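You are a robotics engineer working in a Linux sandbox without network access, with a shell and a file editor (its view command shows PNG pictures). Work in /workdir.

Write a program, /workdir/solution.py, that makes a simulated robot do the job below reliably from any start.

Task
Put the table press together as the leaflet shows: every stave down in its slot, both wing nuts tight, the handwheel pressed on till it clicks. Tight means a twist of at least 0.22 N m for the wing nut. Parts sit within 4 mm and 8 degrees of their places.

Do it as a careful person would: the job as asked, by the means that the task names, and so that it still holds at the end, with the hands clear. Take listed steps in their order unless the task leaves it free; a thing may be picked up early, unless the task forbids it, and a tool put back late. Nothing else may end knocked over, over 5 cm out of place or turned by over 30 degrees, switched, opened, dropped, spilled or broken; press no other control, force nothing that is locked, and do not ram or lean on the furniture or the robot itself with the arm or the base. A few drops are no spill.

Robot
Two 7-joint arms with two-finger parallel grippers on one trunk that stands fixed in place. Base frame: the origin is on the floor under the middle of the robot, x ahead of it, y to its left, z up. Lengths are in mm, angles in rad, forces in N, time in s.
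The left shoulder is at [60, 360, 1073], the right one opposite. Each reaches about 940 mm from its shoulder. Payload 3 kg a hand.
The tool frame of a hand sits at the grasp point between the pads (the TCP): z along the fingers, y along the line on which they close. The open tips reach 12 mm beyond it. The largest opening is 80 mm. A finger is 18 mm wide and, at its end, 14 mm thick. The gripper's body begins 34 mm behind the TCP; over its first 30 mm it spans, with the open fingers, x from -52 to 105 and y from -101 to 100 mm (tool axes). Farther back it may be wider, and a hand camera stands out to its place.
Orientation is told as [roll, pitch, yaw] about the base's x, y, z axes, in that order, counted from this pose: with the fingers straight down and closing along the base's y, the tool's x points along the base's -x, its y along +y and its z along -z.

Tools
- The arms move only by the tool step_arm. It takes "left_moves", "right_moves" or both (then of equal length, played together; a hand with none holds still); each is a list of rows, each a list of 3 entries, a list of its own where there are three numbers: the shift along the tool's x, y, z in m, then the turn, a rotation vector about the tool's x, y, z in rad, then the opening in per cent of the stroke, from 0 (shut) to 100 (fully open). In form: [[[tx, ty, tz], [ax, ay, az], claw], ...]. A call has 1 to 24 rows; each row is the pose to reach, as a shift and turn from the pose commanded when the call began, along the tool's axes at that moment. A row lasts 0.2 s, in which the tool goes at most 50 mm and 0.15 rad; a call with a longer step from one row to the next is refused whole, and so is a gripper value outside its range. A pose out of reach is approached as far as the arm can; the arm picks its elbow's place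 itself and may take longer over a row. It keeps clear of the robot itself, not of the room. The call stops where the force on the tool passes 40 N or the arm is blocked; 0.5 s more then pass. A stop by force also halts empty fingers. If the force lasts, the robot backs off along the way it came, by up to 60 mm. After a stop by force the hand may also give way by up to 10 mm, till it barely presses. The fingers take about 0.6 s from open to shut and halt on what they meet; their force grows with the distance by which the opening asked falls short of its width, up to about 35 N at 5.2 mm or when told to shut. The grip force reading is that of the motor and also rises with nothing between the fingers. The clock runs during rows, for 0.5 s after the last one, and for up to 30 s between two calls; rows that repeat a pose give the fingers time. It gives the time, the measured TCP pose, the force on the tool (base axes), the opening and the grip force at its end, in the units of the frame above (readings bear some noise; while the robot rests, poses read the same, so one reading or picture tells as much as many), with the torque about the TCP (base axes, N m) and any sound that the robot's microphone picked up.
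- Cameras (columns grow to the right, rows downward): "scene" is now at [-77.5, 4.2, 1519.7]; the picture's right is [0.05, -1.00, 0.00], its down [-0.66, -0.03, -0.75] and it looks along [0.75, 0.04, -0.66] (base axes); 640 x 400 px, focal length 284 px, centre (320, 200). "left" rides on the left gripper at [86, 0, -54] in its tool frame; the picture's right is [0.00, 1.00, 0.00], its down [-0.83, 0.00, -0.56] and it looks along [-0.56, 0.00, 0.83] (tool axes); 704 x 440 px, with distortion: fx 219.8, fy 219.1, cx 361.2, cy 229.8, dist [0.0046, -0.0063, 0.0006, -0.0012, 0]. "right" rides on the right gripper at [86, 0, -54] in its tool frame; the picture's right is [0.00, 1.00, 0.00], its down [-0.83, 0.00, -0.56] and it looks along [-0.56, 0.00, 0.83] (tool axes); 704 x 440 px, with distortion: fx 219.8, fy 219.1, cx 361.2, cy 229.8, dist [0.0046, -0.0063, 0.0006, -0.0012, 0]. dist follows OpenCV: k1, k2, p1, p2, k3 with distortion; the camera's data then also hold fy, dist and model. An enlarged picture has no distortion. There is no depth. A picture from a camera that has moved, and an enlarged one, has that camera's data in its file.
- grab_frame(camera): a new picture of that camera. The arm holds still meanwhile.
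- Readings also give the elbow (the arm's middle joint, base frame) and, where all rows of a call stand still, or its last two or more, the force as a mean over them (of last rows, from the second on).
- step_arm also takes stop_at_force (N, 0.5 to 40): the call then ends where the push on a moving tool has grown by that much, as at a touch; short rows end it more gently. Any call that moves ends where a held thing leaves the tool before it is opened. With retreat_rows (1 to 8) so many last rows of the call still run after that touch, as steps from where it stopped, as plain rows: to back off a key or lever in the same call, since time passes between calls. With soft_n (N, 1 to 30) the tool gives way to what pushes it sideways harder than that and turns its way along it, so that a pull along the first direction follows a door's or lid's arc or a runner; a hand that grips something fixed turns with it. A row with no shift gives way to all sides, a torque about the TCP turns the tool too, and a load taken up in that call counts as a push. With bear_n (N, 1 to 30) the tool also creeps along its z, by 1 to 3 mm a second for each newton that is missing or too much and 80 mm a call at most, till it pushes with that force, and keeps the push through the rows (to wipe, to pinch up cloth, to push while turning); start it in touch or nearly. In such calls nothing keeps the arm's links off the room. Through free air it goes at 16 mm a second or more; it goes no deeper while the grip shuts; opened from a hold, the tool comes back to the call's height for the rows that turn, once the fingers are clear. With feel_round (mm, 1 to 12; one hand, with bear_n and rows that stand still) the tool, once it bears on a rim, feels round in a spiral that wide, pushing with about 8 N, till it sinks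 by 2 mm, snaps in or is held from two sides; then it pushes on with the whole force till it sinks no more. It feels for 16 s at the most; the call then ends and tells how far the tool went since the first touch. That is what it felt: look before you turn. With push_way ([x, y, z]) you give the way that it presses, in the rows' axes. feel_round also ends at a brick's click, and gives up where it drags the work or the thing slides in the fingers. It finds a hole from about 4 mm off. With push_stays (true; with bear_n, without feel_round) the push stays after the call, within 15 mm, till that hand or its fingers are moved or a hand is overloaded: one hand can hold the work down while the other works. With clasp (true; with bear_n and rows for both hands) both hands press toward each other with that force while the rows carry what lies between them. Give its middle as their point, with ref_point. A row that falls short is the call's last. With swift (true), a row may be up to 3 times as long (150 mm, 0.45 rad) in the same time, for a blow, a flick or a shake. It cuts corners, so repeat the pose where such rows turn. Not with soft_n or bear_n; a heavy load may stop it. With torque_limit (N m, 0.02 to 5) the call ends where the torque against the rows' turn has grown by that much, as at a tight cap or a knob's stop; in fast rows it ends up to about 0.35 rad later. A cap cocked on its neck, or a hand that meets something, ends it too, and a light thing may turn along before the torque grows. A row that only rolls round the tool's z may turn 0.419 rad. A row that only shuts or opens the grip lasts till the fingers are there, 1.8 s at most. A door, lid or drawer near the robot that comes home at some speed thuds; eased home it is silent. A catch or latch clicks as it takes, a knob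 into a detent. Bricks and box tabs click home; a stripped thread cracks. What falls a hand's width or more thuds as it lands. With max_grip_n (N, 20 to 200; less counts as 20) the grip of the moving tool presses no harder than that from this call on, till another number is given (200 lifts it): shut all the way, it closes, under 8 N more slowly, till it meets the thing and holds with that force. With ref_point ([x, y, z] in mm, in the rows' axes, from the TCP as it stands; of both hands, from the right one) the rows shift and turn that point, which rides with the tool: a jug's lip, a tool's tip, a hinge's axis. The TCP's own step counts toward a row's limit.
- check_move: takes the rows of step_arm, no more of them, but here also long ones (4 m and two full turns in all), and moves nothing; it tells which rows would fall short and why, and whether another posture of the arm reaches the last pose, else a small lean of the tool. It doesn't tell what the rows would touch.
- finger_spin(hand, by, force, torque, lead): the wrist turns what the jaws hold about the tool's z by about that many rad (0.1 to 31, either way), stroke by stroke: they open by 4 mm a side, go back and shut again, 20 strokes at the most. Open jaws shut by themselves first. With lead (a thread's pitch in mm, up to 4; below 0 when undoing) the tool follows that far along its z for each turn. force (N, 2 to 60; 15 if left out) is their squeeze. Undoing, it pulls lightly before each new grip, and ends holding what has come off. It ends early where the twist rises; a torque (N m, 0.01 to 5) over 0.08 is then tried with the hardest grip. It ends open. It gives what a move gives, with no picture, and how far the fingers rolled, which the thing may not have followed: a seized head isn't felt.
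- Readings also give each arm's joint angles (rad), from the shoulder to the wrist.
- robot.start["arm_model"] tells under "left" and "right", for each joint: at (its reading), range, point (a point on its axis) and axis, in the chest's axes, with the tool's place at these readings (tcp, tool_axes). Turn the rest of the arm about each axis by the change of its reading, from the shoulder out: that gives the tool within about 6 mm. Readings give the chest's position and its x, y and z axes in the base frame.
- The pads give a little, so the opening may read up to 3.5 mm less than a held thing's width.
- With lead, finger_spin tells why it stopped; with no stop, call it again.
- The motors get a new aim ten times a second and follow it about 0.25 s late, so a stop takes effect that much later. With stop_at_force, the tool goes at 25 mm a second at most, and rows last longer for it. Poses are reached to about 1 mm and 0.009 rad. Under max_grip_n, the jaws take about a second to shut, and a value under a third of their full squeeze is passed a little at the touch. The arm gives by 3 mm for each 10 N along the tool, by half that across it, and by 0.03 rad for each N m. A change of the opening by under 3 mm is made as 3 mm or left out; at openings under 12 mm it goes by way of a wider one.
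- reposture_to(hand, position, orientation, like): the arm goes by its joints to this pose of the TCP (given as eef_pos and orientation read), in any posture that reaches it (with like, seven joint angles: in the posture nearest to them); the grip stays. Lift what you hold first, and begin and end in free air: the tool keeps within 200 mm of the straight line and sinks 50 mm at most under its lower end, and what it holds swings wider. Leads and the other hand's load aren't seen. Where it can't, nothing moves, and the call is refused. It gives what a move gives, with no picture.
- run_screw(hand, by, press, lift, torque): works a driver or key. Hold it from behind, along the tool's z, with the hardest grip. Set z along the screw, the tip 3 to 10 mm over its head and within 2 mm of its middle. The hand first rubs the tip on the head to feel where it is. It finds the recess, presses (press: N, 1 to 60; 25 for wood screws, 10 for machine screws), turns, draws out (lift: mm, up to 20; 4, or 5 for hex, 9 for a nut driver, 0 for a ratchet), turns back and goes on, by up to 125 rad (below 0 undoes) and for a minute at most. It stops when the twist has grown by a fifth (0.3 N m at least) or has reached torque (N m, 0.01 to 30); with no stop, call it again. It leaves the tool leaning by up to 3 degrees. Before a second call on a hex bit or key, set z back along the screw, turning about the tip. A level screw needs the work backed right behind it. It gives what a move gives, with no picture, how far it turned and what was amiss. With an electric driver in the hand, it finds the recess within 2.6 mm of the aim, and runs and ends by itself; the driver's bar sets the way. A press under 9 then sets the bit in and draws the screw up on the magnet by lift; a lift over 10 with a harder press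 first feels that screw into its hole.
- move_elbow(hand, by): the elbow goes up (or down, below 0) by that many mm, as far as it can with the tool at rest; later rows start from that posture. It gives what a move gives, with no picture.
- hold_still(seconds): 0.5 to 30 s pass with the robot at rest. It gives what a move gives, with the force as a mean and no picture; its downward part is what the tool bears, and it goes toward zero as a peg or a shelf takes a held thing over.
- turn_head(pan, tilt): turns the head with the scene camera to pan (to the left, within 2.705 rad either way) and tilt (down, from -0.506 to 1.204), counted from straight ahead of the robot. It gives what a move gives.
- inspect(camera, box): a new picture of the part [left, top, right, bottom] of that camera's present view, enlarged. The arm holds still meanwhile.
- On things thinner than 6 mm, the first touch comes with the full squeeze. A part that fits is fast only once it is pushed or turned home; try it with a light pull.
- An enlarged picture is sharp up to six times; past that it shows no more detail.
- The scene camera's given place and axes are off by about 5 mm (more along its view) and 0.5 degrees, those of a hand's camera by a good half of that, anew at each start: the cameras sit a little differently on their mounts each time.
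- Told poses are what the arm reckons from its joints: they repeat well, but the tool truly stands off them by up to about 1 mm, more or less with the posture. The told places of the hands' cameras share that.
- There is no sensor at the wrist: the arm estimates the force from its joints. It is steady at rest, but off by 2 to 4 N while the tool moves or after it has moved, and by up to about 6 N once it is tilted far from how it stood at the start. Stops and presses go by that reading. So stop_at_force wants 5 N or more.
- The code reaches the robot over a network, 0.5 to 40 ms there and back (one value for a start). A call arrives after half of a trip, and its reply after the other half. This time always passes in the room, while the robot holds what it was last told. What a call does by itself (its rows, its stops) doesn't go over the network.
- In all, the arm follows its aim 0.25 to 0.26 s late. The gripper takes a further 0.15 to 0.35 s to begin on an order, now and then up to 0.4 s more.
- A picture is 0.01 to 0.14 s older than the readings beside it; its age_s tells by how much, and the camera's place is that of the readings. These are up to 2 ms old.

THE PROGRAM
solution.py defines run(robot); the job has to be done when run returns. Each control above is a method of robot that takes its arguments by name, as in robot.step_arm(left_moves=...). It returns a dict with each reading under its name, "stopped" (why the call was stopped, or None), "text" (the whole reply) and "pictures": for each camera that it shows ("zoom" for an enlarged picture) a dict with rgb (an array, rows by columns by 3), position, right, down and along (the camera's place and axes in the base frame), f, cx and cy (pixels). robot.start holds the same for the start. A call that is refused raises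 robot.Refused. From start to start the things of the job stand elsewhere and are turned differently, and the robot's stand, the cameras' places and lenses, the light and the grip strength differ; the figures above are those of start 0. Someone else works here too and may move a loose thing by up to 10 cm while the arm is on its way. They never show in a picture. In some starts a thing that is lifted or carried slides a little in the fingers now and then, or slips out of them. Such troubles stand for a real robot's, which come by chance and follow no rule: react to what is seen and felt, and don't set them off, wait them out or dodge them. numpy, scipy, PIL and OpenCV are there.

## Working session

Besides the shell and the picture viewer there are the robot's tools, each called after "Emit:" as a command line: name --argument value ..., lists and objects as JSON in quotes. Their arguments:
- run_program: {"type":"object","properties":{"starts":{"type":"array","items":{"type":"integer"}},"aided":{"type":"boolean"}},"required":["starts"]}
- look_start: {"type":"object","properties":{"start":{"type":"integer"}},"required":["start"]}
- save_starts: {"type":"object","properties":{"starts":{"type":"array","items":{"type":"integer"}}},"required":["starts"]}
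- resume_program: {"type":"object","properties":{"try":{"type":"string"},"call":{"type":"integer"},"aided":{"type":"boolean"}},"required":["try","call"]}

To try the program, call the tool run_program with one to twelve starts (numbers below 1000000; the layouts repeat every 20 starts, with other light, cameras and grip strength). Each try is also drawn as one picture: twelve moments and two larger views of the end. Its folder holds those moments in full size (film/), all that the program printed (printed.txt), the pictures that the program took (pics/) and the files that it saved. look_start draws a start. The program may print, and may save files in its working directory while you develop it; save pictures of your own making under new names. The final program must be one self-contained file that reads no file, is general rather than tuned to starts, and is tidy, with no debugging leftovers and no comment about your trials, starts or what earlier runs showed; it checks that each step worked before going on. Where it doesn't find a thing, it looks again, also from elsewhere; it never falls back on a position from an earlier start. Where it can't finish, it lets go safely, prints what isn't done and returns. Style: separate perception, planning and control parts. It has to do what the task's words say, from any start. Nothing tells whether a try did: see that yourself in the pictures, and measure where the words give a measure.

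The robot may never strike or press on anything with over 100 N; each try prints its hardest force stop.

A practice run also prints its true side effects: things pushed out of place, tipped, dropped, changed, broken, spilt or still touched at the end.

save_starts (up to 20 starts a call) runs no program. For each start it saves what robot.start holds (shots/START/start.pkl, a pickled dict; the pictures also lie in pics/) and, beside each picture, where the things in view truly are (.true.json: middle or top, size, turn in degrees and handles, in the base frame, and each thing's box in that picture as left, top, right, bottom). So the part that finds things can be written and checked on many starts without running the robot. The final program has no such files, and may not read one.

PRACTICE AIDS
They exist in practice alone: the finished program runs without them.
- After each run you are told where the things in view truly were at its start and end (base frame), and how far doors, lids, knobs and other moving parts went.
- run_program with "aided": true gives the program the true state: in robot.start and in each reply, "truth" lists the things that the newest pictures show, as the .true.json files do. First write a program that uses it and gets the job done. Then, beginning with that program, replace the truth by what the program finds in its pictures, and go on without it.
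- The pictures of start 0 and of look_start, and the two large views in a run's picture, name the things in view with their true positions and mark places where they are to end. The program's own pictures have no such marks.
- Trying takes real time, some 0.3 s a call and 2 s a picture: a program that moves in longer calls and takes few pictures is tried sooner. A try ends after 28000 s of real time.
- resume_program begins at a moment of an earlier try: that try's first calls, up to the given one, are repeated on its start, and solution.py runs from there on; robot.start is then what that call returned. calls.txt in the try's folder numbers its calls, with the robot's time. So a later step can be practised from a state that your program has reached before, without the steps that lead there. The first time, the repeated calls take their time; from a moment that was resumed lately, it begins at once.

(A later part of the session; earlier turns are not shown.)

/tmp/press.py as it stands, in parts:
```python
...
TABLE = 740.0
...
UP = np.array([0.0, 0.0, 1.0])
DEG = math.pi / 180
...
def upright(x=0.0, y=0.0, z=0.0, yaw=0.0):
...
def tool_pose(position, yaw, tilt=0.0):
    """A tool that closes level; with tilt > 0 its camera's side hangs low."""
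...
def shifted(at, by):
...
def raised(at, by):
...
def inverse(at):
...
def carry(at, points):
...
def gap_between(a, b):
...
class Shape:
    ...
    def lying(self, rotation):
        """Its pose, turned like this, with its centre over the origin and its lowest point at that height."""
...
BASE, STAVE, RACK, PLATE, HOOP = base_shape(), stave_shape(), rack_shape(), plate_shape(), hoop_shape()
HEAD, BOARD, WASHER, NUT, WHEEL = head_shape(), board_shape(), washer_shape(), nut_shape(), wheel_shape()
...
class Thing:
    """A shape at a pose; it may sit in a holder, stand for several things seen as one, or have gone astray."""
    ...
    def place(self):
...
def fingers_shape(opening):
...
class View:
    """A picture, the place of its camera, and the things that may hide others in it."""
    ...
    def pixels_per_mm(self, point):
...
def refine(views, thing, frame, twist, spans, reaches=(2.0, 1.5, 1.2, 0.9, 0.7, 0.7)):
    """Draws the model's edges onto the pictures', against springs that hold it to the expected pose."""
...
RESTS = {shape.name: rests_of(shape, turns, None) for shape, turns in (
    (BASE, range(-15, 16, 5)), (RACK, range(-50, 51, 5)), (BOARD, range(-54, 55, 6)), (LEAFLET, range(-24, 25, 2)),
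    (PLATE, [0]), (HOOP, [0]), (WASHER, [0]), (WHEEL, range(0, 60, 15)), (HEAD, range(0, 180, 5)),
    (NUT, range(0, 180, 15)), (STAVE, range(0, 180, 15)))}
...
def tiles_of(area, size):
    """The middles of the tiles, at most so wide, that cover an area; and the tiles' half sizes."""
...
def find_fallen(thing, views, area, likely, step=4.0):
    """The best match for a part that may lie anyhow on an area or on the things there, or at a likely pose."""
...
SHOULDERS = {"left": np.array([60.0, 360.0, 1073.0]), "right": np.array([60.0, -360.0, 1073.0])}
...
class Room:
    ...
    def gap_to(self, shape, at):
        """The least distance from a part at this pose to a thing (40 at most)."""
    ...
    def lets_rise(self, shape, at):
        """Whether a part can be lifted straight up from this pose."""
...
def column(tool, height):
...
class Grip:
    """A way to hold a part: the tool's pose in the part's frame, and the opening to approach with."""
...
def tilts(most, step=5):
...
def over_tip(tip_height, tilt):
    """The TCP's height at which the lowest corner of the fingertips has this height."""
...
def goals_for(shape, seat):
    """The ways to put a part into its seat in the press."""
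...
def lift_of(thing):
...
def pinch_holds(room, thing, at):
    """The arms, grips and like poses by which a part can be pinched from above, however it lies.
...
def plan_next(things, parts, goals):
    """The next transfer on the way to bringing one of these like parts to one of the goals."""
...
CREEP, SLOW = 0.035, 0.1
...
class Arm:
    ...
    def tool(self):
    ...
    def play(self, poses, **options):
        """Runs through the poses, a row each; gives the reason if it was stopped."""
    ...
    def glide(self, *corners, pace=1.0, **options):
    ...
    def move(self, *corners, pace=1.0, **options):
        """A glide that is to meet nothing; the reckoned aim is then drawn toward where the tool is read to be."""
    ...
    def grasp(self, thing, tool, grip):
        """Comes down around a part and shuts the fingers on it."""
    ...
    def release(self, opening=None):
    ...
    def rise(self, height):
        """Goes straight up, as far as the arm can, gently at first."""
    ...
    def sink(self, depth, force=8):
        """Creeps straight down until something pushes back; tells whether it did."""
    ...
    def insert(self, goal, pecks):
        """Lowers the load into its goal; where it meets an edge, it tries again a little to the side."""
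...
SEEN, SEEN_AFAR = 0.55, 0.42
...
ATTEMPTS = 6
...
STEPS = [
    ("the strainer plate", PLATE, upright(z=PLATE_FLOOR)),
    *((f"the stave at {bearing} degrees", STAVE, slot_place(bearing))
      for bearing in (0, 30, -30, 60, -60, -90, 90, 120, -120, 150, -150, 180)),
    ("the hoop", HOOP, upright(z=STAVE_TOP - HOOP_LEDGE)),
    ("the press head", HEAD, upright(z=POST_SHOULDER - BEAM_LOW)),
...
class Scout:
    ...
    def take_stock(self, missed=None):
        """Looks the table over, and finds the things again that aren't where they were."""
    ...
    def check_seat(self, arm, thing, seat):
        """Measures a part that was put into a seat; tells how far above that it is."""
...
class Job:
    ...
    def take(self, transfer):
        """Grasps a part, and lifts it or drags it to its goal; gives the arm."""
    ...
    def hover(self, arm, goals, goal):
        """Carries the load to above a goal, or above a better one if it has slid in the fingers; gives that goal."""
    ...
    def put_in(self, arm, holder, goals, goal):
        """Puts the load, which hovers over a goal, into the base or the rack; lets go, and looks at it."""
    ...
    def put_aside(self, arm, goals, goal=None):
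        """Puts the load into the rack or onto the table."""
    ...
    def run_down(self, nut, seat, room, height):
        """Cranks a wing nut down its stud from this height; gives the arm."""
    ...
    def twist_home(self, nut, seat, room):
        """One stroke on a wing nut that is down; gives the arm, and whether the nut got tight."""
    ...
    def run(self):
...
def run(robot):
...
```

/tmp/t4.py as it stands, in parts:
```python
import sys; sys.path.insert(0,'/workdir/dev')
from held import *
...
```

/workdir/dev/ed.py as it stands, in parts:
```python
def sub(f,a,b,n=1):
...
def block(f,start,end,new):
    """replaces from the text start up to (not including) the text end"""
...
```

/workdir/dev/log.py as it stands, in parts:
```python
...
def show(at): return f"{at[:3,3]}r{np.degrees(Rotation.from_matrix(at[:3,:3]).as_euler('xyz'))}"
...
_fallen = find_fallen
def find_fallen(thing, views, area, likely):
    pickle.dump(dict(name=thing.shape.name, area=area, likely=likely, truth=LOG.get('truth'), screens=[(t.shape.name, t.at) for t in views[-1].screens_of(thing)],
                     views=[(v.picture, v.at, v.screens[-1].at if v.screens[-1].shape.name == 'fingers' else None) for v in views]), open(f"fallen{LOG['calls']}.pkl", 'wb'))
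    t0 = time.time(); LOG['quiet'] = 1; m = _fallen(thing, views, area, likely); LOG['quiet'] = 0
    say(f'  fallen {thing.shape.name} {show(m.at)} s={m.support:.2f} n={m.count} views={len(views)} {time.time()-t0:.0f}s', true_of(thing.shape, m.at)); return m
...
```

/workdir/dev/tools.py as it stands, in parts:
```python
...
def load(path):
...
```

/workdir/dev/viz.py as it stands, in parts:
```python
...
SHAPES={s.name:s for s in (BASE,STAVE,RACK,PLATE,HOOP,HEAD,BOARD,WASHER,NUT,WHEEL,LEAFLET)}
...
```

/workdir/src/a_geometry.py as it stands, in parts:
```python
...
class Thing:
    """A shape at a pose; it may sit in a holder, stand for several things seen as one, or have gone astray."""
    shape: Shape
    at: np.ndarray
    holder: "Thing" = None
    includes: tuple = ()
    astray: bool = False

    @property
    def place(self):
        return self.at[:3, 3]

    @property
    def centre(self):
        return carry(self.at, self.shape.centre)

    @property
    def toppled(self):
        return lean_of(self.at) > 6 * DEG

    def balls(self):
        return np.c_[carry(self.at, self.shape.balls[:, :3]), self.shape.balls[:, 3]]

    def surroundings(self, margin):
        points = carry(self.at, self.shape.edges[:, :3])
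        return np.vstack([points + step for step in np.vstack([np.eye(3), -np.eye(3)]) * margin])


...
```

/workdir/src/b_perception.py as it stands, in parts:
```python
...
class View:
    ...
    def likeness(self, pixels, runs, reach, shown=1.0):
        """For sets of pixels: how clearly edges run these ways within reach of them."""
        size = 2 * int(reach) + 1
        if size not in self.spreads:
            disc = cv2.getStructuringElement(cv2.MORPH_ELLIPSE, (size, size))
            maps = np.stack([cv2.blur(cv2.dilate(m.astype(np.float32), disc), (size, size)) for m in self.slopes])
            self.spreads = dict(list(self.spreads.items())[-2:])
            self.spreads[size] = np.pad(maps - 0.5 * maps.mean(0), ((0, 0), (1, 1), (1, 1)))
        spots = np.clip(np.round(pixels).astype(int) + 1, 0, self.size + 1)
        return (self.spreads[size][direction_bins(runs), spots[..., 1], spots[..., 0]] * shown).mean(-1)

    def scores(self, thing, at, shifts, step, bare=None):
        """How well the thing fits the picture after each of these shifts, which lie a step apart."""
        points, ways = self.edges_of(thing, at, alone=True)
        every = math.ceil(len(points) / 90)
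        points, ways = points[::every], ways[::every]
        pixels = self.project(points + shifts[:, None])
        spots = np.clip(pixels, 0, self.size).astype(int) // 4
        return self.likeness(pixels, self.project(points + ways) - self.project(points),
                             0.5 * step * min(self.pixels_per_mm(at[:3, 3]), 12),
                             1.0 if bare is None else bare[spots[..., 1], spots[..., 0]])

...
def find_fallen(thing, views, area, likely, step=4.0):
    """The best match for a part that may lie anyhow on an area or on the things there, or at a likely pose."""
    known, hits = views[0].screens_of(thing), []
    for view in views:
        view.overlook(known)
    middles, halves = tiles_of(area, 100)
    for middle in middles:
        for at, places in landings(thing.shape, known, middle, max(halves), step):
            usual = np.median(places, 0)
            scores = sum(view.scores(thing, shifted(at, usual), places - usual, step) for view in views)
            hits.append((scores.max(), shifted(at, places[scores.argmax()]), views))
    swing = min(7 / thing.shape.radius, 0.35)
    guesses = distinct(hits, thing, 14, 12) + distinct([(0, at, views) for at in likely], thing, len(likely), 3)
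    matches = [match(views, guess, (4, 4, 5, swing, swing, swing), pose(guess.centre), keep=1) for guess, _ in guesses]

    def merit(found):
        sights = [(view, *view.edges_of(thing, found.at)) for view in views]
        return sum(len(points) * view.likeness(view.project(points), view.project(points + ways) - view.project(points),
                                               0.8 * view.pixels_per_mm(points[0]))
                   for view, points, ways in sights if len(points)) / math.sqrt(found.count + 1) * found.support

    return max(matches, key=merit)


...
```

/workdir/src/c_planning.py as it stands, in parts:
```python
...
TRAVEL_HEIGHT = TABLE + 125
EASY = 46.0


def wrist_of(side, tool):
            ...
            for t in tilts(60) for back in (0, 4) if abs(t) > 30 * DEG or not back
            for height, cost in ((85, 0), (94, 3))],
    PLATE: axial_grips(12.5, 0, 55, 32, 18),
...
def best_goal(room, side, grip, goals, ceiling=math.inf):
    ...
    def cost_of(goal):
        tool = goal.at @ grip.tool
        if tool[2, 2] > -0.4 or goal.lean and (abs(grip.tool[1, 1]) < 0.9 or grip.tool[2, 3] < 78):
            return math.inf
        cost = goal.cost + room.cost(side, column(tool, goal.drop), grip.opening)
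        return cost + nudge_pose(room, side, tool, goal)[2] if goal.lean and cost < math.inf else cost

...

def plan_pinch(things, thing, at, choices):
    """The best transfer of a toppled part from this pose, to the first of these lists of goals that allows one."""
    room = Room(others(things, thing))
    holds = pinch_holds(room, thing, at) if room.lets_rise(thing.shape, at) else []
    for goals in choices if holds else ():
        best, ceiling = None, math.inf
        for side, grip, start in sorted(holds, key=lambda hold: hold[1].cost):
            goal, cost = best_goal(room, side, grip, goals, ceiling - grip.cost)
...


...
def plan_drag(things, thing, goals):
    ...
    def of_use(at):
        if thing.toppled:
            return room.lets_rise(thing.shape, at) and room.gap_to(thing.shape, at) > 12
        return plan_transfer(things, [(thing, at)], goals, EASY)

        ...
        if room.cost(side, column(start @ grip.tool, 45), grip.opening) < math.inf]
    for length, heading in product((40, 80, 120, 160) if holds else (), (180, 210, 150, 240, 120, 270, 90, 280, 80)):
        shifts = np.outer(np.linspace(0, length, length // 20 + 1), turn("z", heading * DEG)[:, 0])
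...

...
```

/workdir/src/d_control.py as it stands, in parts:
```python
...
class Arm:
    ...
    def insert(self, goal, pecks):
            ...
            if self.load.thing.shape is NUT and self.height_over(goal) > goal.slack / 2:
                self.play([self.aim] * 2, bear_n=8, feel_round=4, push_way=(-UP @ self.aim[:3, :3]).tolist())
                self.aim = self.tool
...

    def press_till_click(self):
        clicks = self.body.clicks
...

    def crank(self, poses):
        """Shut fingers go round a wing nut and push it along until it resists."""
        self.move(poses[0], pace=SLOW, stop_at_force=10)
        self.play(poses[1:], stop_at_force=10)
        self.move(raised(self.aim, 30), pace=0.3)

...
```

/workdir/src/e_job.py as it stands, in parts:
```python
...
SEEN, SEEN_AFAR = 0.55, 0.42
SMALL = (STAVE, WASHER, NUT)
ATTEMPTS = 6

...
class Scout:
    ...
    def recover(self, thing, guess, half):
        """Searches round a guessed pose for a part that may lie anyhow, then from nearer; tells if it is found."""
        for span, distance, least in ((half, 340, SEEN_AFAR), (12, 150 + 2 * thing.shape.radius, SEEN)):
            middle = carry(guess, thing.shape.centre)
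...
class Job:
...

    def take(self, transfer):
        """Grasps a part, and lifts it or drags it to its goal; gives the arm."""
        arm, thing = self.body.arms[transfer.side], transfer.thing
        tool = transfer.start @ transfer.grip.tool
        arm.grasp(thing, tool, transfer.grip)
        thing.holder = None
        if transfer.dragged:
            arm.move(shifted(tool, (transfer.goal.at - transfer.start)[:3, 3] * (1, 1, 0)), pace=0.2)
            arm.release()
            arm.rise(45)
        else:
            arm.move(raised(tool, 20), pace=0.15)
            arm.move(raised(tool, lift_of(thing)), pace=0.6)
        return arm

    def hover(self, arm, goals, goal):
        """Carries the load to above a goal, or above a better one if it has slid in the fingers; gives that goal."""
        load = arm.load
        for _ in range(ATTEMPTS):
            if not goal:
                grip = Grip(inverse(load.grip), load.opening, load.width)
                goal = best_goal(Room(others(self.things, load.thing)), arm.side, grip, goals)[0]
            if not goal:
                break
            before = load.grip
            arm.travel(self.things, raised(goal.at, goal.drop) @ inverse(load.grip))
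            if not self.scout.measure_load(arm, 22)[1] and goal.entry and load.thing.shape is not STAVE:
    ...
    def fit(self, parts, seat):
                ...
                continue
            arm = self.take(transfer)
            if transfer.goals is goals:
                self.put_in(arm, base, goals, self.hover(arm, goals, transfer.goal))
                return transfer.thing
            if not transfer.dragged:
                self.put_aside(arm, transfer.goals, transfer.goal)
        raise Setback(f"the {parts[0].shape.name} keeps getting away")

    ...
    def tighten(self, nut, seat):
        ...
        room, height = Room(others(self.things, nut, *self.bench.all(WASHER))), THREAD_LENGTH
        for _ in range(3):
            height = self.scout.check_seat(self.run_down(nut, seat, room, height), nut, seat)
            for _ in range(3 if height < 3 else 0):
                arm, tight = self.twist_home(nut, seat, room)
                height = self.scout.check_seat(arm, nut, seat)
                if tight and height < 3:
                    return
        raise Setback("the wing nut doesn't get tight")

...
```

```bash
cd /workdir; sed -n '/^64[4-9] \|^65[0-3] \|^74[1-8] \|^83[5-9] \|^84[0-5] \|^89[4-9] \|^90[0-7] /p' runs/029_start19/calls.txt | cut -c1-200; awk '/=== 17/,/=== 19/' runs/029_start19/printed.txt | grep twist_about | awk '{printf "%s ", $3}' | cut -c1-1500; head -c 600 runs/029_start19/calls.txt
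```

```text
644 884.4 s reposture_to
645 884.5 s check_move
646 887.2 s step_arm
647 889.3 s step_arm
648 897.0 s step_arm
649 904.7 s step_arm
650 905.8 s step_arm
651 905.8 s check_move
652 906.7 s step_arm
653 906.8 s inspect
741 995.3 s check_move
742 996.8 s step_arm
743 998.9 s step_arm
744 1001.6 s step_arm
745 1002.7 s step_arm
746 1002.7 s check_move
747 1003.6 s step_arm
748 1003.6 s inspect
835 1092.2 s reposture_to
836 1092.2 s check_move
837 1095.5 s step_arm
838 1098.3 s step_arm
839 1106.0 s step_arm
840 1113.7 s step_arm
841 1120.1 s step_arm
842 1121.2 s step_arm
843 1121.2 s check_move
844 1122.1 s step_arm
845 1122.2 s inspect
894 1179.3 s check_move
895 1181.4 s step_arm
896 1183.5 s step_arm
897 1191.2 s step_arm
898 1198.9 s step_arm
899 1206.6 s step_arm
900 1214.3 s step_arm
901 1222.0 s step_arm
902 1229.7 s step_arm
903 1231.8 s step_arm
904 1232.9 s step_arm
905 1232.9 s check_move
906 1233.8 s step_arm
907 1233.8 s inspect
0.36 0.35 0.50 0.16 0.36 0.22 0.27 0.16 0.27 0.10 0.36 0.15 0.11 0.31 0.36 0.30 0.33 0.14 0.22 0.41 0.20 0.19 0.08 0.20 0.29 0.41 0.30 0.31 0.35 0.17 0.33 0.26 0.19 0.23 0.12 0.32 0.12 0.30 0.39 0.19 0.08 0.18 0.16 0.11 0.33 0.19 0.14 0.27 0.30 0.30 0.22 0.25 0.22 0.23 0.44 0.30 0.11 0.27 0.27 0.18 0.07 0.17 0.09 0.34 0.14 0.21 0.19 0.20 0.25 0.36 0.15 0.13 0.23 0.28 0.25 0.18 0.49 0.25 0.17 0.27 0.18 0.17 0.22 0.20 0.33 0.19 0.27 0.13 0.34 0.36 0.22 0.21 0.20 0.21 0.33 0.30 0.35 0.02 0.18 -0.02 0.19 0.20 0.42 0.20 0.25 0.21 -0.01 0.30 0.29 0.19 0.22 0.06 0.14 0.28 0.44 0.24 0.16 0.20 0.35 0.17 0.30 0.33 0.27 0.43 0.40 0.77 1.09 -0.06 -0.03 -0.10 -0.15 -0.18 -0.10 -0.07 0.03 0.01 0.15 0.09 0.28 0.39 0.48 
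1 1.6 s step_arm
2 3.3 s step_arm
3 3.3 s inspect
4 3.3 s inspect
5 3.3 s inspect
6 29.4 s inspect
7 32.8 s reposture_to
8 32.8 s check_move
9 35.0 s step_arm
10 35.0 s inspect
11 35.0 s check_move
12 37.3 s step_arm
13 37.3 s inspect
14 37.4 s check_move
15 40.3 s step_arm
16 40.3 s inspect
17 40.3 s inspect
18 43.5 s check_move
19 45.5 s step_arm
20 45.5 s inspect
21 46.0 s inspect
22 46.5 s inspect
23 47.0 s check_move
24 48.8 s step_arm
25 50.5 s reposture_to
26 50.6 s check_move
27 53.5 s step_arm
28 53.5 s inspect
29 53.5 s check_move
30 55.4 s step_arm
31 55.5 s inspect
32 55.5 s check_
```

```bash
cd /workdir; cat > /tmp/e1.py <<'EOF'
import sys; sys.path.insert(0,'/workdir/dev')
from ed import *
sub('d','''        """Shut fingers go round a wing nut and push it along until it resists."""
        self.move(poses[0], pace=SLOW, stop_at_force=10)
        self.play(poses[1:], stop_at_force=10)
''','''        """Shut fingers go round a wing nut and push it along, till it stops them twice at the same place."""
        self.move(poses[0], pace=SLOW, stop_at_force=10)
        done, stops = 0, [-math.inf]
        while done < len(poses) and (len(stops) < 2 or stops[-1] - stops[-2] > 2):
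            rows = poses[done:done + 20]
            if self.play(rows, stop_at_force=11):
                stops.append(done + int(np.argmin([gap_between(self.tool, row) for row in rows])))
                done = max(stops[-1] - 3, 0)
                self.play(poses[done:stops[-1] + 1][::-1])
            else:
                done += len(rows)
''')
sub('e','''        for _ in range(3):
            height = self.scout.check_seat(self.run_down(nut, seat, room, height), nut, seat)
            for _ in range(3 if height < 3 else 0):
                arm, tight = self.twist_home(nut, seat, room)
                height = self.scout.check_seat(arm, nut, seat)
                if tight and height < 3:
                    return
''','''        for _ in range(ATTEMPTS):
            height = self.scout.check_seat(self.run_down(nut, seat, room, height), nut, seat)
            if height < 4:
                arm, tight = self.twist_home(nut, seat, room)
                height = self.scout.check_seat(arm, nut, seat)
                if tight and height < 3:
                    return
''')
sub('c','''for height, cost in ((85, 0), (94, 3))]''','''for height, cost in ((77, 0), (85, 1.5), (94, 6))]''')
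sub('c','grip.tool[2, 3] < 78','grip.tool[2, 3] < 75')
EOF
python3 /tmp/e1.py; python3 dev/build.py -; cat /tmp/t4.py /tmp/t5.py dev/held.py; ls -la /tmp/slide*
```

```text
import sys; sys.path.insert(0,'/workdir/dev')
from held import *
def ends_contrast(view, at, tol=0.035, span=(0.8,6)):
    corners = carry(at, np.array(list(product((-12, 12), [0], (0.5, 99.5)))))
    pixels = view.project(corners); first, last = pixels[:, 1].argmin(), pixels[:, 1].argmax()
    way = unit(pixels[last] - pixels[first])
    def colours(spots):
        return np.log(cv2.remap(view.image, spots[None].astype(np.float32), None, cv2.INTER_LINEAR, borderMode=cv2.BORDER_REPLICATE)[0] + 6)
    line = np.linspace(pixels[first], pixels[last], 40)[6:-6]; line=line[view.holds(line)]
    wood = np.median(colours(line), 0)
    out=[]
    for k, sign in ((first, 1), (last, -1)):
        steps = np.linspace(*span, 8)[:, None] * sign * way * view.pixels_per_mm(corners[k])
        w=[]
        for s in (steps,-steps):
            d = colours(pixels[k]+s) - wood; m=d.mean(1)
            like=np.exp(-0.5*(np.linalg.norm(d-m[:,None],axis=1)/tol)**2-0.5*(m/0.6)**2)
            w.append(np.where(view.holds(pixels[k]+s),like,np.nan))
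        out.append(0 if np.isnan(w).any() else w[0].mean()-w[1].mean())
    return out
data=[]
part=int(sys.argv[1])
for i,h in enumerate(cases('029')):
    if i%2!=part or not [t for t in h['truth'] or [] if t['name']=='stave']: continue
    v,t=build(h); tr,tt=true_at(h); tool=h['tool']
    if abs(tt['tilt']-lean_of(tr)/DEG)>5: continue
    e0=((tr-h['at'])[:3,3])@h['at'][:3,2]; base=h['at']@upright(z=e0)
    frame, spans = pose(tool[:3, 3], base[:3, :3]), np.array([0.3, 1.0, 1.0, 0.02, 0.003, 0.01])
    rows=[]
    for by in np.arange(-30,30.1,1.5):
        m=refine([v], Thing(STAVE, base @ upright(z=-by), includes=(t,)), frame, np.zeros(6), spans, (1.2, 0.9, 0.7, 0.7))
        rows.append([by,((m.at-base)[:3,3])@base[:3,2],m.support,m.count,*[x for tol in (0.08,0.14,0.22) for x in ends_contrast(v,m.at,tol)]])
    eye=unit(carry(base,STAVE.centre)-v.at[:3,3])
    data.append(dict(id=(h['run'][-2:],h['call']),e0=e0,rows=np.array(rows),steep=abs(eye@base[:3,2])))
pickle.dump(data,open(f'/tmp/slide{part}.pkl','wb'))
import pickle,numpy as np
D=pickle.load(open('/tmp/slide0.pkl','rb'))+pickle.load(open('/tmp/slide1.pkl','rb'))
print(len(D),np.percentile([d['steep'] for d in D],[5,50,80,90,95]))
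def ev(f,name,show=False):
    bad=[];errs=[]
    for d in D:
        R=d['rows']; k=f(R).argmax(); errs.append(R[k,1])
        if abs(R[k,1])>3.5: bad.append((d['id'],round(R[k,1],1),round(d['steep'],2),round(f(R)[k]-f(R)[np.abs(R[:,1])<2.5].max(),2)))
    print(name,len(bad),'mad',np.median(np.abs(errs)).round(2),bad if show else '')
ev(lambda R:(R[:,2]-.5)*R[:,3],'old'); ev(lambda R:R[:,2],'support')
for j,tol in enumerate((.08,.14,.22)):
    for w in (0.1,0.2,0.4,1,10): ev(lambda R:R[:,2]+w*(R[:,4+2*j]+R[:,5+2*j]),f'tol{tol} w{w}',show=(j==1 and w==0.4))
import sys; sys.path.insert(0,'/workdir/dev')
from viz import *
def cases(pattern,name='stave'):
    for d in sorted(glob.glob(f'/workdir/runs/{pattern}*')):
        try: H=pickle.load(open(d+'/held.pkl','rb'))
        except FileNotFoundError: continue
        for h in H:
            if h['name']==name: h['run']=d.split('/')[-1]; yield h
def build(h):
    p=load(picfile(h['run']+'/',h['call'])) if 0 else load(picfile_exact(h['run'],h['call']))
    thing=Thing(SHAPES[h['name']],h['at'])
    v=View(p,np.eye(4),[Thing(SHAPES[n],a) for n,a in h['screens']]+[thing,Thing(fingers_shape(round(h['width'])),h['tool'])]); v.at=h['cam']
    return v,thing
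def picfile_exact(run,call):
    d=f'/workdir/runs/{run}'; calls=[int(l.split()[0]) for l in open(d+'/calls.txt') if 'inspect' in l]
    files=sorted(glob.glob(d+'/pics/*_zoom.png'),key=lambda f:int(f.split('/')[-1].split('_')[0])); calls=calls[-len(files):]
    return next(f for c,f in zip(calls,files) if c>=call)
def true_at(h):
    c=carry(h['found'],STAVE.centre); T=[t for t in h['truth'] or [] if t['name']=='stave']
    t=min(T,key=lambda t:np.linalg.norm(t['centre']-c)); e=(np.array(t['centre'])-c)@h['found'][:3,:3]
    return h['found']@upright(z=e[2]-0.7),t
-rw-r--r-- 1 agent agent 310633 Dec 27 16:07 /tmp/slide0.pkl
-rw-r--r-- 1 agent agent 307261 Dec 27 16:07 /tmp/slide1.pkl
```

```bash
cd /workdir; cat > /tmp/t5.py <<'EOF'
import pickle,numpy as np
D=pickle.load(open('/tmp/slide0.pkl','rb'))+pickle.load(open('/tmp/slide1.pkl','rb'))
def ev(f,name):
    out=[]
    for margin in (0,0.02,0.04,0.07,0.1):
        fa=0; miss=0; wrong=0;n=0
        for d in D:
            R=d['rows']; S=f(R)
            def decide(prior):  # prior: where the program thinks, in the truth's frame
                slide=prior-R[:,1]
                near=S[np.abs(slide)<3].max(); far=(np.abs(slide)>=5)&(slide>-12)&(slide<28)
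                k=np.where(far,S,-9).argmax()
                return R[k,1] if S[k]>near+margin else prior
            fa+=abs(decide(0))>3.5
            for p in (9,14,20):
                e=decide(p); n+=1; miss+=e==p; wrong+=(e!=p and abs(e)>3.5)
        out.append(f'{margin}: fa{fa} miss{100*miss/n:.0f}% wr{100*wrong/n:.0f}%')
    print(f'{name:12}',' | '.join(out))
ev(lambda R:R[:,2],'support')
ev(lambda R:(R[:,2]-.5)*R[:,3]/np.median(R[:,3]),'old')
for j,tol in ((1,.14),(2,.22)):
    for w in (0.05,0.1,0.2):
        ev(lambda R:R[:,2]+w*(R[:,4+2*j]+R[:,5+2*j]),f's t{tol} w{w}')
        ev(lambda R:(R[:,2]-.5)*R[:,3]/np.median(R[:,3])+w*(R[:,4+2*j]+R[:,5+2*j]),f'o t{tol} w{w}')
EOF
python3 /tmp/t5.py
```

```text
support      0: fa10 miss2% wr7% | 0.02: fa8 miss3% wr7% | 0.04: fa4 miss5% wr7% | 0.07: fa3 miss8% wr6% | 0.1: fa0 miss13% wr5%
old          0: fa6 miss2% wr5% | 0.02: fa3 miss3% wr5% | 0.04: fa2 miss4% wr4% | 0.07: fa0 miss7% wr3% | 0.1: fa0 miss11% wr3%
s t0.14 w0.05 0: fa6 miss1% wr5% | 0.02: fa5 miss2% wr5% | 0.04: fa4 miss2% wr5% | 0.07: fa1 miss4% wr5% | 0.1: fa0 miss9% wr4%
o t0.14 w0.05 0: fa2 miss1% wr3% | 0.02: fa2 miss1% wr3% | 0.04: fa1 miss2% wr3% | 0.07: fa0 miss4% wr3% | 0.1: fa0 miss8% wr3%
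s t0.14 w0.1 0: fa6 miss1% wr4% | 0.02: fa4 miss1% wr4% | 0.04: fa3 miss2% wr4% | 0.07: fa2 miss3% wr4% | 0.1: fa1 miss5% wr4%
o t0.14 w0.1 0: fa4 miss1% wr3% | 0.02: fa2 miss1% wr3% | 0.04: fa1 miss2% wr3% | 0.07: fa0 miss3% wr3% | 0.1: fa0 miss5% wr3%
s t0.14 w0.2 0: fa7 miss1% wr5% | 0.02: fa6 miss1% wr5% | 0.04: fa5 miss1% wr5% | 0.07: fa4 miss2% wr5% | 0.1: fa1 miss3% wr5%
o t0.14 w0.2 0: fa5 miss1% wr4% | 0.02: fa5 miss1% wr4% | 0.04: fa1 miss2% wr4% | 0.07: fa1 miss3% wr4% | 0.1: fa1 miss4% wr3%
s t0.22 w0.05 0: fa6 miss1% wr5% | 0.02: fa4 miss2% wr5% | 0.04: fa3 miss2% wr4% | 0.07: fa1 miss4% wr4% | 0.1: fa0 miss8% wr4%
o t0.22 w0.05 0: fa2 miss1% wr3% | 0.02: fa1 miss1% wr3% | 0.04: fa1 miss2% wr3% | 0.07: fa0 miss4% wr3% | 0.1: fa0 miss7% wr3%
s t0.22 w0.1 0: fa5 miss1% wr4% | 0.02: fa4 miss1% wr4% | 0.04: fa3 miss2% wr4% | 0.07: fa2 miss3% wr4% | 0.1: fa1 miss5% wr4%
o t0.22 w0.1 0: fa2 miss1% wr3% | 0.02: fa1 miss1% wr3% | 0.04: fa0 miss2% wr3% | 0.07: fa0 miss3% wr3% | 0.1: fa0 miss5% wr3%
s t0.22 w0.2 0: fa9 miss1% wr6% | 0.02: fa6 miss1% wr6% | 0.04: fa3 miss2% wr6% | 0.07: fa2 miss2% wr6% | 0.1: fa1 miss4% wr5%
o t0.22 w0.2 0: fa3 miss1% wr4% | 0.02: fa1 miss1% wr4% | 0.04: fa1 miss2% wr4% | 0.07: fa1 miss3% wr4% | 0.1: fa1 miss4% wr3%
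```

```bash
cd /workdir; cat > /tmp/e1.py <<'EOF'
import sys; sys.path.insert(0,'/workdir/dev')
from ed import *
block('b','''        found, *slid = (refine([view], Thing(STAVE''','''    spin, swing = 0.01 if''','''        slides = np.arange(-24, 29, 1.5)
        found = [refine([view], Thing(STAVE, thing.at @ upright(z=-by), includes=(thing,)), frame, np.zeros(6),
                        spans, (1.2, 0.9, 0.7, 0.7)) for by in slides]
        unmoved, far = found[np.abs(slides).argmin()], np.abs(slides) > 4
        best = np.argmax([(m.support - 0.5) * m.count for m in found] - 0.06 * unmoved.count * far)
        return found[best] if far[best] else unmoved
''')
EOF
python3 /tmp/e1.py; python3 dev/build.py -; cat > /tmp/t6.py <<'EOF'
import sys; sys.path.insert(0,'/workdir/dev')
from viz import *
def loadcase(f):
    d=pickle.load(open(f,'rb')); scr=[Thing(SHAPES[n],a) for n,a in d['screens'] if n in SHAPES]
    thing=Thing(SHAPES[d['name']],np.eye(4),astray=True); V=[]
    for p,at,fing in d['views']:
        v=View(p,np.eye(4),scr+([Thing(fingers_shape(80),fing)] if fing is not None else [])); v.at=at; V.append(v)
    return d,thing,V
if __name__=='__main__':
  for f in sorted(glob.glob('/workdir/runs/029*/fallen*.pkl')):
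    d=pickle.load(open(f,'rb')); print(f[14:],d['name'],np.round(d['area']).tolist(),len(d['views']),[ (t['centre'],t.get('tilt')) for t in d['truth'] or [] if t['name']==d['name'] and (t['centre'][2]<775 or d['name']!='stave')])
EOF
python3 /tmp/t6.py; grep -h "fallen" runs/029*/printed.txt | cut -c1-200
```

```text
029_start13/fallen657.pkl handwheel [[522.0, 782.0], [-335.0, -75.0]] 4 []
029_start13/fallen670.pkl handwheel [[640.0, 664.0], [-218.0, -194.0]] 4 []
029_start15/fallen620.pkl wing nut [[599.0, 859.0], [-298.0, -38.0]] 4 []
029_start15/fallen633.pkl wing nut [[643.0, 667.0], [-216.0, -192.0]] 4 []
029_start16/fallen219.pkl stave [[689.0, 949.0], [-276.0, -16.0]] 4 [([672.0, -145.0, 744.0], 90)]
029_start16/fallen235.pkl stave [[625.0, 715.0], [-187.0, -97.0]] 4 [([672.0, -145.0, 744.0], 90)]
029_start16/fallen248.pkl stave [[659.0, 683.0], [-156.0, -132.0]] 4 [([672.0, -145.0, 744.0], 90)]
029_start16/fallen267.pkl stave [[542.0, 802.0], [-274.0, -14.0]] 4 [([672.0, -145.0, 744.0], 90)]
029_start16/fallen280.pkl stave [[661.0, 685.0], [-155.0, -131.0]] 4 [([672.0, -145.0, 744.0], 90)]
029_start16/fallen299.pkl stave [[541.0, 801.0], [-273.0, -13.0]] 4 [([672.0, -145.0, 744.0], 90)]
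029_start16/fallen312.pkl stave [[661.0, 685.0], [-155.0, -131.0]] 4 [([672.0, -145.0, 744.0], 90)]
029_start16/fallen331.pkl stave [[542.0, 802.0], [-273.0, -13.0]] 4 [([672.0, -145.0, 744.0], 90)]
029_start16/fallen344.pkl stave [[660.0, 684.0], [-155.0, -131.0]] 4 [([672.0, -145.0, 744.0], 90)]
029_start16/fallen363.pkl stave [[542.0, 802.0], [-274.0, -14.0]] 4 [([672.0, -145.0, 744.0], 90)]
029_start16/fallen376.pkl stave [[660.0, 684.0], [-155.0, -131.0]] 4 [([672.0, -145.0, 744.0], 90)]
029_start18/fallen430.pkl hoop [[757.0, 1017.0], [-11.0, 249.0]] 4 [([882.0, 123.0, 755.0], 0)]
029_start18/fallen446.pkl hoop [[871.0, 895.0], [112.0, 136.0]] 4 [([882.0, 123.0, 755.0], 0)]
029_start19/fallen163.pkl stave [[608.0, 868.0], [-161.0, 99.0]] 4 []
029_start19/fallen179.pkl stave [[707.0, 731.0], [-6.0, 18.0]] 4 []
[657]   fallen handwheel [ 651.7 -206.1  739.5]r[-1.1  0.9 26.7] s=0.66 n=557 views=4 27s 
[670]   fallen handwheel [ 651.3 -206.6  740.3]r[-0.2  0.1 25.8] s=0.70 n=552 views=4 19s 
[620]   fallen wing nut [ 655.8 -203.6  751.8]r[ -2.6  -0.4 105. ] s=0.46 n=383 views=4 224s 
[633]   fallen wing nut [ 667.8 -194.8  765.8]r[122.1  -0.1  89.8] s=0.79 n=333 views=4 9s 
[219]   fallen stave [ 797.  -130.4  804.6]r[  90.    34.  -150.5] s=0.35 n=231 views=4 353s TRUE-est [48.6 40.9 20.4] {'yaw': -121.0, 'tilt': 0, 'foot_top_z': [775.0, 875.0]}
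[235]   fallen stave [652.3 -97.3 744.6]r[90.4  1.6 22.1] s=0.76 n=258 views=4 20s TRUE-est [ 0.9 -1.4 -0.3] {'yaw': -159.0, 'tilt': 90, 'foot_top_z': [740.0, 749.0]}
[248]   fallen stave [652.6 -97.9 744.9]r[91.1  1.1 22.7] s=0.73 n=257 views=4 12s TRUE-est [ 0.1 -0.9  0. ] {'yaw': -159.0, 'tilt': 90, 'foot_top_z': [740.0, 749.0]}
[267]   fallen stave [654.  -97.1 742.4]r[90.   1.2 22.2] s=0.68 n=268 views=4 283s TRUE-est [-0.9 -1.6  1.6] {'yaw': -159.0, 'tilt': 90, 'foot_top_z': [740.0, 749.0]}
[280]   fallen stave [652.7 -97.  742.1]r[88.8  0.8 22. ] s=0.70 n=256 views=4 11s TRUE-est [ 0.6 -1.7  0.9] {'yaw': -159.0, 'tilt': 90, 'foot_top_z': [740.0, 749.0]}
[299]   fallen stave [654.5 -96.8 741. ]r[88.9  0.9 21.4] s=0.66 n=268 views=4 230s TRUE-est [-0.7 -1.7  2. ] {'yaw': -159.0, 'tilt': 90, 'foot_top_z': [740.0, 749.0]}
[312]   fallen stave [653.6 -96.8 742. ]r[89.   0.9 21.6] s=0.75 n=256 views=4 10s TRUE-est [-0.1 -1.8  1.1] {'yaw': -159.0, 'tilt': 90, 'foot_top_z': [740.0, 749.0]}
[331]   fallen stave [653.6 -96.5 742.1]r[89.3  1.2 21.9] s=0.76 n=268 views=4 225s TRUE-est [-0.2 -2.1  1.3] {'yaw': -159.0, 'tilt': 90, 'foot_top_z': [740.0, 749.0]}
[344]   fallen stave [653.  -97.4 743.1]r[90.3  0.5 22.2] s=0.76 n=255 views=4 10s TRUE-est [ 0.1 -1.3  1.2] {'yaw': -159.0, 'tilt': 90, 'foot_top_z': [740.0, 749.0]}
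[363]   fallen stave [653.7 -97.  742.1]r[89.5  0.8 21.8] s=0.76 n=268 views=4 221s TRUE-est [-0.3 -1.6  1.5] {'yaw': -159.0, 'tilt': 90, 'foot_top_z': [740.0, 749.0]}
[376]   fallen stave [653.  -97.6 742.9]r[90.   0.1 22.2] s=0.74 n=255 views=4 10s TRUE-est [ 0.1 -1.1  1.1] {'yaw': -159.0, 'tilt': 90, 'foot_top_z': [740.0, 749.0]}
[430]   fallen hoop [882.4 124.1 739.2]r[-0.5  1.  -0. ] s=0.66 n=490 views=4 17s TRUE-est [-0.6 -1.3  0.3] {'yaw': 78.0, 'tilt': 0, 'foot_top_z': [740.0, 771.0]}
[446]   fallen hoop [882.4 124.2 739.1]r[-0.1  0.8 -0. ] s=0.59 n=521 views=4 7s TRUE-est [-0.6 -1.2  0.5] {'yaw': 78.0, 'tilt': 0, 'foot_top_z': [740.0, 771.0]}
[163]   fallen stave [719.4   5.4 738.2]r[ -0.2   0.4 105. ] s=0.55 n=251 views=4 410s TRUE-est [-1.2 -0.7  1.8] {'yaw': -159.0, 'tilt': 0, 'foot_top_z': [740.0, 840.0]}
[179]   fallen stave [717.9   6.5 739.6]r[ -0.1  -0.4 106.8] s=0.62 n=269 views=4 14s TRUE-est [ 0.1 -1.1  0.4] {'yaw': -159.0, 'tilt': 0, 'foot_top_z': [740.0, 840.0]}
```

```bash
cd /workdir; cat > /tmp/t7.py <<'EOF'
import sys; sys.path.insert(0,'/tmp')
from t6 import *
import cProfile,pstats
d,thing,V=loadcase('/workdir/runs/029_start16/fallen267.pkl')
cProfile.run("m=find_fallen(thing,V,d['area'],d['likely'])",'/tmp/prof'); print(show(m.at),m.support)
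pstats.Stats('/tmp/prof').sort_stats('cumtime').print_stats(18)
EOF
python3 /tmp/t7.py | cut -c1-150 | grep -v '^$'
```

```text
[654.02 -97.09 742.4 ] r[90.03  1.15 22.2 ] 0.6777393293834355
Sun Dec 27 16:15:43 2026    /tmp/prof
         27965010 function calls (27964918 primitive calls) in 274.921 seconds
   Ordered by: cumulative time
   List reduced from 273 to 18 due to restriction <18>
   ncalls  tottime  percall  cumtime  percall filename:lineno(function)
        1    0.000    0.000  274.997  274.997 {built-in method builtins.exec}
        1    0.005    0.005  274.996  274.996 <string>:1(<module>)
        1    0.159    0.159  274.991  274.991 /tmp/press.py:795(find_fallen)
    19450    0.175    0.000  251.704    0.013 {built-in method builtins.sum}
    97140    0.380    0.000  251.521    0.003 /tmp/press.py:804(<genexpr>)
    77712    3.355    0.000  250.379    0.003 /tmp/press.py:564(scores)
    78152   16.594    0.000  211.615    0.003 /tmp/press.py:553(likeness)
    57856  114.925    0.002  114.925    0.002 {dilate}
    79480    2.927    0.000   36.881    0.000 /tmp/press.py:514(edges_of)
    57856   29.151    0.001   29.151    0.001 {blur}
    79480    0.761    0.000   23.053    0.000 /tmp/press.py:503(unhidden)
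   121377    5.619    0.000   19.557    0.000 /tmp/press.py:204(hides)
       22    0.003    0.000   12.948    0.589 /tmp/press.py:680(match)
    87144    0.143    0.000   12.676    0.000 {method 'mean' of 'numpy.ndarray' objects}
  1351116   12.522    0.000   12.522    0.000 {method 'reduce' of 'numpy.ufunc' objects}
```

```bash
cd /workdir; cat > /tmp/e1.py <<'EOF'
import sys; sys.path.insert(0,'/workdir/dev')
from ed import *
sub('b','''        size = 2 * int(reach) + 1
''','''        size = 2 * max(step for step in (0, 1, 2, 3, 4, 6, 9, 13, 19, 28) if step <= 1.1 * reach) + 1
''')
sub('b','''list(self.spreads.items())[-2:]''','''list(self.spreads.items())[-3:]''')
sub('b','''def find_fallen(thing''','''def settled(shape, at):
    """A measured pose; if it is next to one of rest on the table, then that."""
    rest = max(RESTS[shape.name], key=lambda rest: rest[2, :3] @ at[2, :3])
    swing = Rotation.align_vectors([UP], [at[:3, :3] @ rest[2, :3]])[0]
    flat = shifted(shape.lying(swing.as_matrix() @ at[:3, :3]), (*carry(at, shape.centre)[:2], TABLE))
    return flat if swing.magnitude() < 5 * DEG and abs((flat - at)[2] @ np.r_[shape.centre, 1]) < 3.5 else at


def find_fallen(thing''')
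sub('b','''    return max(matches, key=merit)
''','''    best = max(matches, key=merit)
    return replace(best, at=settled(thing.shape, best.at))
''')
sub('e','(12, 150 + 2 * thing.shape.radius, SEEN)','(20, 150 + 2 * thing.shape.radius, SEEN)')
EOF
python3 /tmp/e1.py; python3 dev/build.py -; python3 /tmp/t7.py | cut -c1-150 | grep -v '^$'
```

```text
[653.97 -96.77 744.5 ] r[90.    0.   22.01] 0.7010781505048895
Sun Dec 27 16:17:56 2026    /tmp/prof
         27793843 function calls (27793663 primitive calls) in 114.286 seconds
   Ordered by: cumulative time
   List reduced from 285 to 18 due to restriction <18>
   ncalls  tottime  percall  cumtime  percall filename:lineno(function)
        1    0.000    0.000  114.341  114.341 {built-in method builtins.exec}
        1    0.008    0.008  114.341  114.341 <string>:1(<module>)
        1    0.116    0.116  114.332  114.332 /tmp/press.py:803(find_fallen)
    19450    0.133    0.000   91.177    0.005 {built-in method builtins.sum}
    97140    0.283    0.000   91.031    0.001 /tmp/press.py:812(<genexpr>)
    77712    3.012    0.000   90.160    0.001 /tmp/press.py:564(scores)
    78152    5.897    0.000   56.581    0.001 /tmp/press.py:553(likeness)
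    79480    2.506    0.000   33.845    0.000 /tmp/press.py:514(edges_of)
    14016   29.425    0.002   29.425    0.002 {dilate}
    79480    0.708    0.000   22.043    0.000 /tmp/press.py:503(unhidden)
   121377    5.372    0.000   18.761    0.000 /tmp/press.py:204(hides)
       22    0.003    0.000   13.678    0.622 /tmp/press.py:680(match)
       44    0.017    0.000    8.021    0.182 /tmp/press.py:665(refine)
   316144    7.994    0.000    7.994    0.000 /tmp/press.py:493(project)
      308    0.004    0.000    7.977    0.026 /tmp/press.py:667(equations)
     1540    0.004    0.000    7.943    0.005 /tmp/press.py:669(<genexpr>)
     1232    0.073    0.000    7.940    0.006 /tmp/press.py:647(edge_equations)
    19437    4.326    0.000    6.623    0.000 /tmp/press.py:769(landings)
```

```bash
cd /workdir; cat > /tmp/e1.py <<'EOF'
import sys; sys.path.insert(0,'/workdir/dev')
from ed import *
sub('b','''min(self.pixels_per_mm(at[:3, 3]), 12)''','''min(self.pixels_per_mm(np.r_[at[:2, 3], TABLE]), 12)''')
EOF
python3 /tmp/e1.py; python3 dev/build.py -; python3 /tmp/t7.py | cut -c1-150 | grep -v '^$' | head -16
```

```text
[653.97 -96.77 744.5 ] r[90.    0.   22.01] 0.7010781505048895
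Sun Dec 27 16:19:11 2026    /tmp/prof
         29034079 function calls (29033899 primitive calls) in 63.527 seconds
   Ordered by: cumulative time
   List reduced from 285 to 18 due to restriction <18>
   ncalls  tottime  percall  cumtime  percall filename:lineno(function)
        1    0.000    0.000   63.576   63.576 {built-in method builtins.exec}
        1    0.004    0.004   63.576   63.576 <string>:1(<module>)
        1    0.112    0.112   63.572   63.572 /tmp/press.py:803(find_fallen)
    19450    0.128    0.000   44.304    0.002 {built-in method builtins.sum}
    97140    0.276    0.000   44.167    0.000 /tmp/press.py:812(<genexpr>)
    77712    3.095    0.000   43.331    0.001 /tmp/press.py:564(scores)
    79480    2.413    0.000   30.210    0.000 /tmp/press.py:514(edges_of)
    79480    0.619    0.000   18.852    0.000 /tmp/press.py:503(unhidden)
   121377    4.610    0.000   16.020    0.000 /tmp/press.py:204(hides)
       22    0.002    0.000    9.746    0.443 /tmp/press.py:680(match)
```

```bash
cd /workdir; cat > /tmp/e1.py <<'EOF'
import sys; sys.path.insert(0,'/workdir/dev')
from ed import *
sub('b','tiles_of(area, 100)','tiles_of(area, 135)')
sub('c','''def plan_pinch(things''','''def press_holds(room, thing):
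    """The arms and poses, as grips of no width, in which shut fingertips can press on a small part from above."""
    balls, holds = thing.balls(), []
    for along in (0, -35, 35) if thing.shape is STAVE else (0,):
        spot = carry(thing.at, thing.shape.centre + along * UP)
        spot[2] = balls[np.linalg.norm(balls[:, :2] - spot[:2], axis=1) < 16, 2].max(initial=spot[2])
        for side, yaw, tilt in product(SHOULDERS, np.arange(0, 360, 15) * DEG, tilts(40, 10)):
            tool = shifted(tool_pose(over_tip(0, tilt) * UP, yaw, tilt), spot)
            tool = shifted(tool, (spot - carry(tool, np.array([9 * np.sign(tilt), 0, 12]))) * (1, 1, 0))
            if room.cost(side, column(tool, 45), 0) < math.inf:
                cost = 20 + abs(along) / 8 + abs(tilt) / DEG / 4 + 4 * np.random.random()
                holds.append((side, Grip(inverse(thing.at) @ tool, 0, 0, cost), thing.at))
    return holds


def plan_pinch(things''')
sub('c','''            return room.lets_rise(thing.shape, at) and room.gap_to(thing.shape, at) > 12
''','''            return room.lets_rise(thing.shape, at) and room.gap_to(thing.shape, at) > 12 and pinch_holds(room, thing, at)
''')
sub('c','''    for length, heading in product((40''','''    holds += press_holds(room, thing) if thing.shape in SMALL else []
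    for length, heading in product((40''')
sub('c','''EASY = 46.0
''','''EASY = 46.0
SMALL = (STAVE, WASHER, NUT)
''')
sub('e','''SMALL = (STAVE, WASHER, NUT)
''','')
sub('d','''    def press_till_click(self):''','''    def wipe(self, tool, shift):
        """Shut fingertips come down on a part and draw it along."""
        self.move(raised(tool, 12), pace=SLOW, stop_at_force=12)
        if self.sink(20, 6):
            self.glide(shifted(self.aim, shift), pace=SLOW, bear_n=8, push_way=self.downward)
            self.aim = self.tool
        self.rise(45)

    def press_till_click(self):''')
sub('d','''push_way=(-UP @ self.aim[:3, :3]).tolist())''','''push_way=self.downward)''')
sub('d','''    @property
    def holding(self):''','''    @property
    def downward(self):
        return (-UP @ self.aim[:3, :3]).tolist()

    @property
    def holding(self):''')
block('e','''    def take(self, transfer):''','''    def hover(''','''    def take(self, transfer):
        """Grasps a part and lifts it; gives the arm."""
        arm, thing = self.body.arms[transfer.side], transfer.thing
        tool = transfer.start @ transfer.grip.tool
        arm.grasp(thing, tool, transfer.grip)
        thing.holder = None
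        arm.move(raised(tool, 20), pace=0.15)
        arm.move(raised(tool, lift_of(thing)), pace=0.6)
        return arm

    def drag(self, transfer):
        """Draws a part along the table: in the fingers, or under their tips."""
        arm, thing = self.body.arms[transfer.side], transfer.thing
        tool, shift = transfer.start @ transfer.grip.tool, (transfer.goal.at - transfer.start)[:3, 3] * (1, 1, 0)
        if transfer.grip.width:
            arm.grasp(thing, tool, transfer.grip)
            arm.move(shifted(tool, shift), pace=0.2)
            arm.release()
            arm.rise(45)
        else:
            arm.wipe(tool, shift)
            thing.at, thing.astray = shifted(thing.at, shift / 2), True
            self.scout.take_stock()

''')
sub('e','''            arm = self.take(transfer)
            if transfer.goals is goals:
                self.put_in(arm, base, goals, self.hover(arm, goals, transfer.goal))
                return transfer.thing
            if not transfer.dragged:
                self.put_aside(arm, transfer.goals, transfer.goal)
''','''            if transfer.dragged:
                self.drag(transfer)
            elif transfer.goals is goals:
                arm = self.take(transfer)
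                self.put_in(arm, base, goals, self.hover(arm, goals, transfer.goal))
                return transfer.thing
            else:
                self.put_aside(self.take(transfer), transfer.goals, transfer.goal)
''')
EOF
python3 /tmp/e1.py; python3 dev/build.py -; cat > /tmp/t1.py <<'EOF'
import sys; sys.path.insert(0,'/tmp')
from t6 import *
d,thing,V=loadcase('/workdir/runs/029_start16/fallen280.pkl')
m=find_fallen(thing,V,d['area'],d['likely']); thing.at=m.at; thing.astray=False
T=[Thing(SHAPES[n],a) for n,a in d['screens'] if n in SHAPES]
for t in T: t.holder=T[0] if t.shape is STAVE else None
T.append(thing); print([t.shape.name for t in T])
goals=goals_for(STAVE,T[0].at@STEPS[5][2])
for k in range(4):
    t0=time.time(); t=plan_next(T,[thing],goals)
    print(t and (t.side,t.thing.shape.name,t.dragged,t.grip.width,show(t.start@t.grip.tool),show(t.goal.rest),t.cost,t.goals is goals),time.time()-t0)
    if not t or t.goals is goals: break
    t.thing.at=t.goal.rest
EOF
python3 /tmp/t1.py; grep -n "SETBACK" runs/029_start16/printed.txt | head -3; grep -B12 -m1 SETBACK runs/029_start16/printed.txt | cut -c1-170
```

```text
['base', 'rack', 'stave', 'stave', 'stave', 'stave', 'stave', 'stave', 'stave', 'stave', 'stave', 'stave', 'stave', 'board', 'washer', 'washer', 'wing nut', 'wing nut', 'hoop', 'handwheel', 'strainer plate', 'press head', 'leaflet', 'stave']
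('right', 'stave', True, 0, '[ 671.97 -143.33  761.  ] r[-180.    0. -135.]', '[613.35 -96.93 744.5 ] r[90.    0.   21.86]', np.float64(23.950536202048237), False) 5.144110679626465
('right', 'stave', False, 25, '[ 617.82 -108.07  755.48] r[-180.    -40.    -68.14]', '[600.84  46.36 747.45] r[0.03 0.07 2.21]', np.float64(20.481732863076616), False) 1.4606971740722656
('right', 'stave', False, 9, '[600.96  46.31 841.45] r[ 179.97    4.93 -177.79]', '[ 822.49 -152.83  773.75] r[ 0.04 -0.02 29.77]', np.float64(16.757457029181953), True) 1.803128957748413
87:[195] SETBACK the stave slipped out of the fingers
104:[248] SETBACK no arm can bring the stave to its place
117:[280] SETBACK no arm can bring the stave to its place
[168]   held stave d[ 0.   0.1 -0. ]r[ 0. -0. -0.] s=0.71 n=51 TRUE-est [ 0.1 -1.3  0.8] {'yaw': -120.0, 'tilt': 9, 'foot_top_z': [803.0, 903.0]}
[168]   see base d[-1.  -0.5  1.2]r[-0.1 -0.   0. ] s=0.66 n=233
[171]   sink False [ 0.2  0.6 -5.7]
[178]   see stave d[ 0.6  0.3 -0.5]r[-0.2 -0.  -1. ] s=0.99 n=49
[178] === 5 the stave at -60 degrees clock=243.4 real=320
[178] plan right stave at [645.2  94.2] h94 tilt 5 lean 0 cost 14 1s
[181]   see rack d[-0.2 -0.1  0.2]r[0.  0.  0.2] s=0.78 n=502
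[183]   see rack d[-0.1  0.3  0.3]r[0.  0.1 0. ] s=0.79 n=488
[185]   shut w= 8.5 F [-0.2 -1.1  0.6]
[190]   held stave d[0.  0.2 9.3]r[ 0. -0.  0.] s=0.52 n=51 TRUE-est [ -4.   -3.9 -13.3] {'yaw': -60.0, 'tilt': 19, 'foot_top_z': [888.0, 991.0]}
[193]   held stave d[-0.   0.1  4.4]r[-0.1  0.  -0. ] s=0.59 n=51 TRUE-est [ -3.   -5.5 -17.9] {'yaw': -60.0, 'tilt': 21, 'foot_top_z': [873.0, 976.0]}
[195] STOP stopped in row 4 (right hand): the held thing left the tool; the comma  F [-0.9 -0.3 -0.7] p [ 816.6 -141.6  912. ] w 0.0
[195] SETBACK the stave slipped out of the fingers
```

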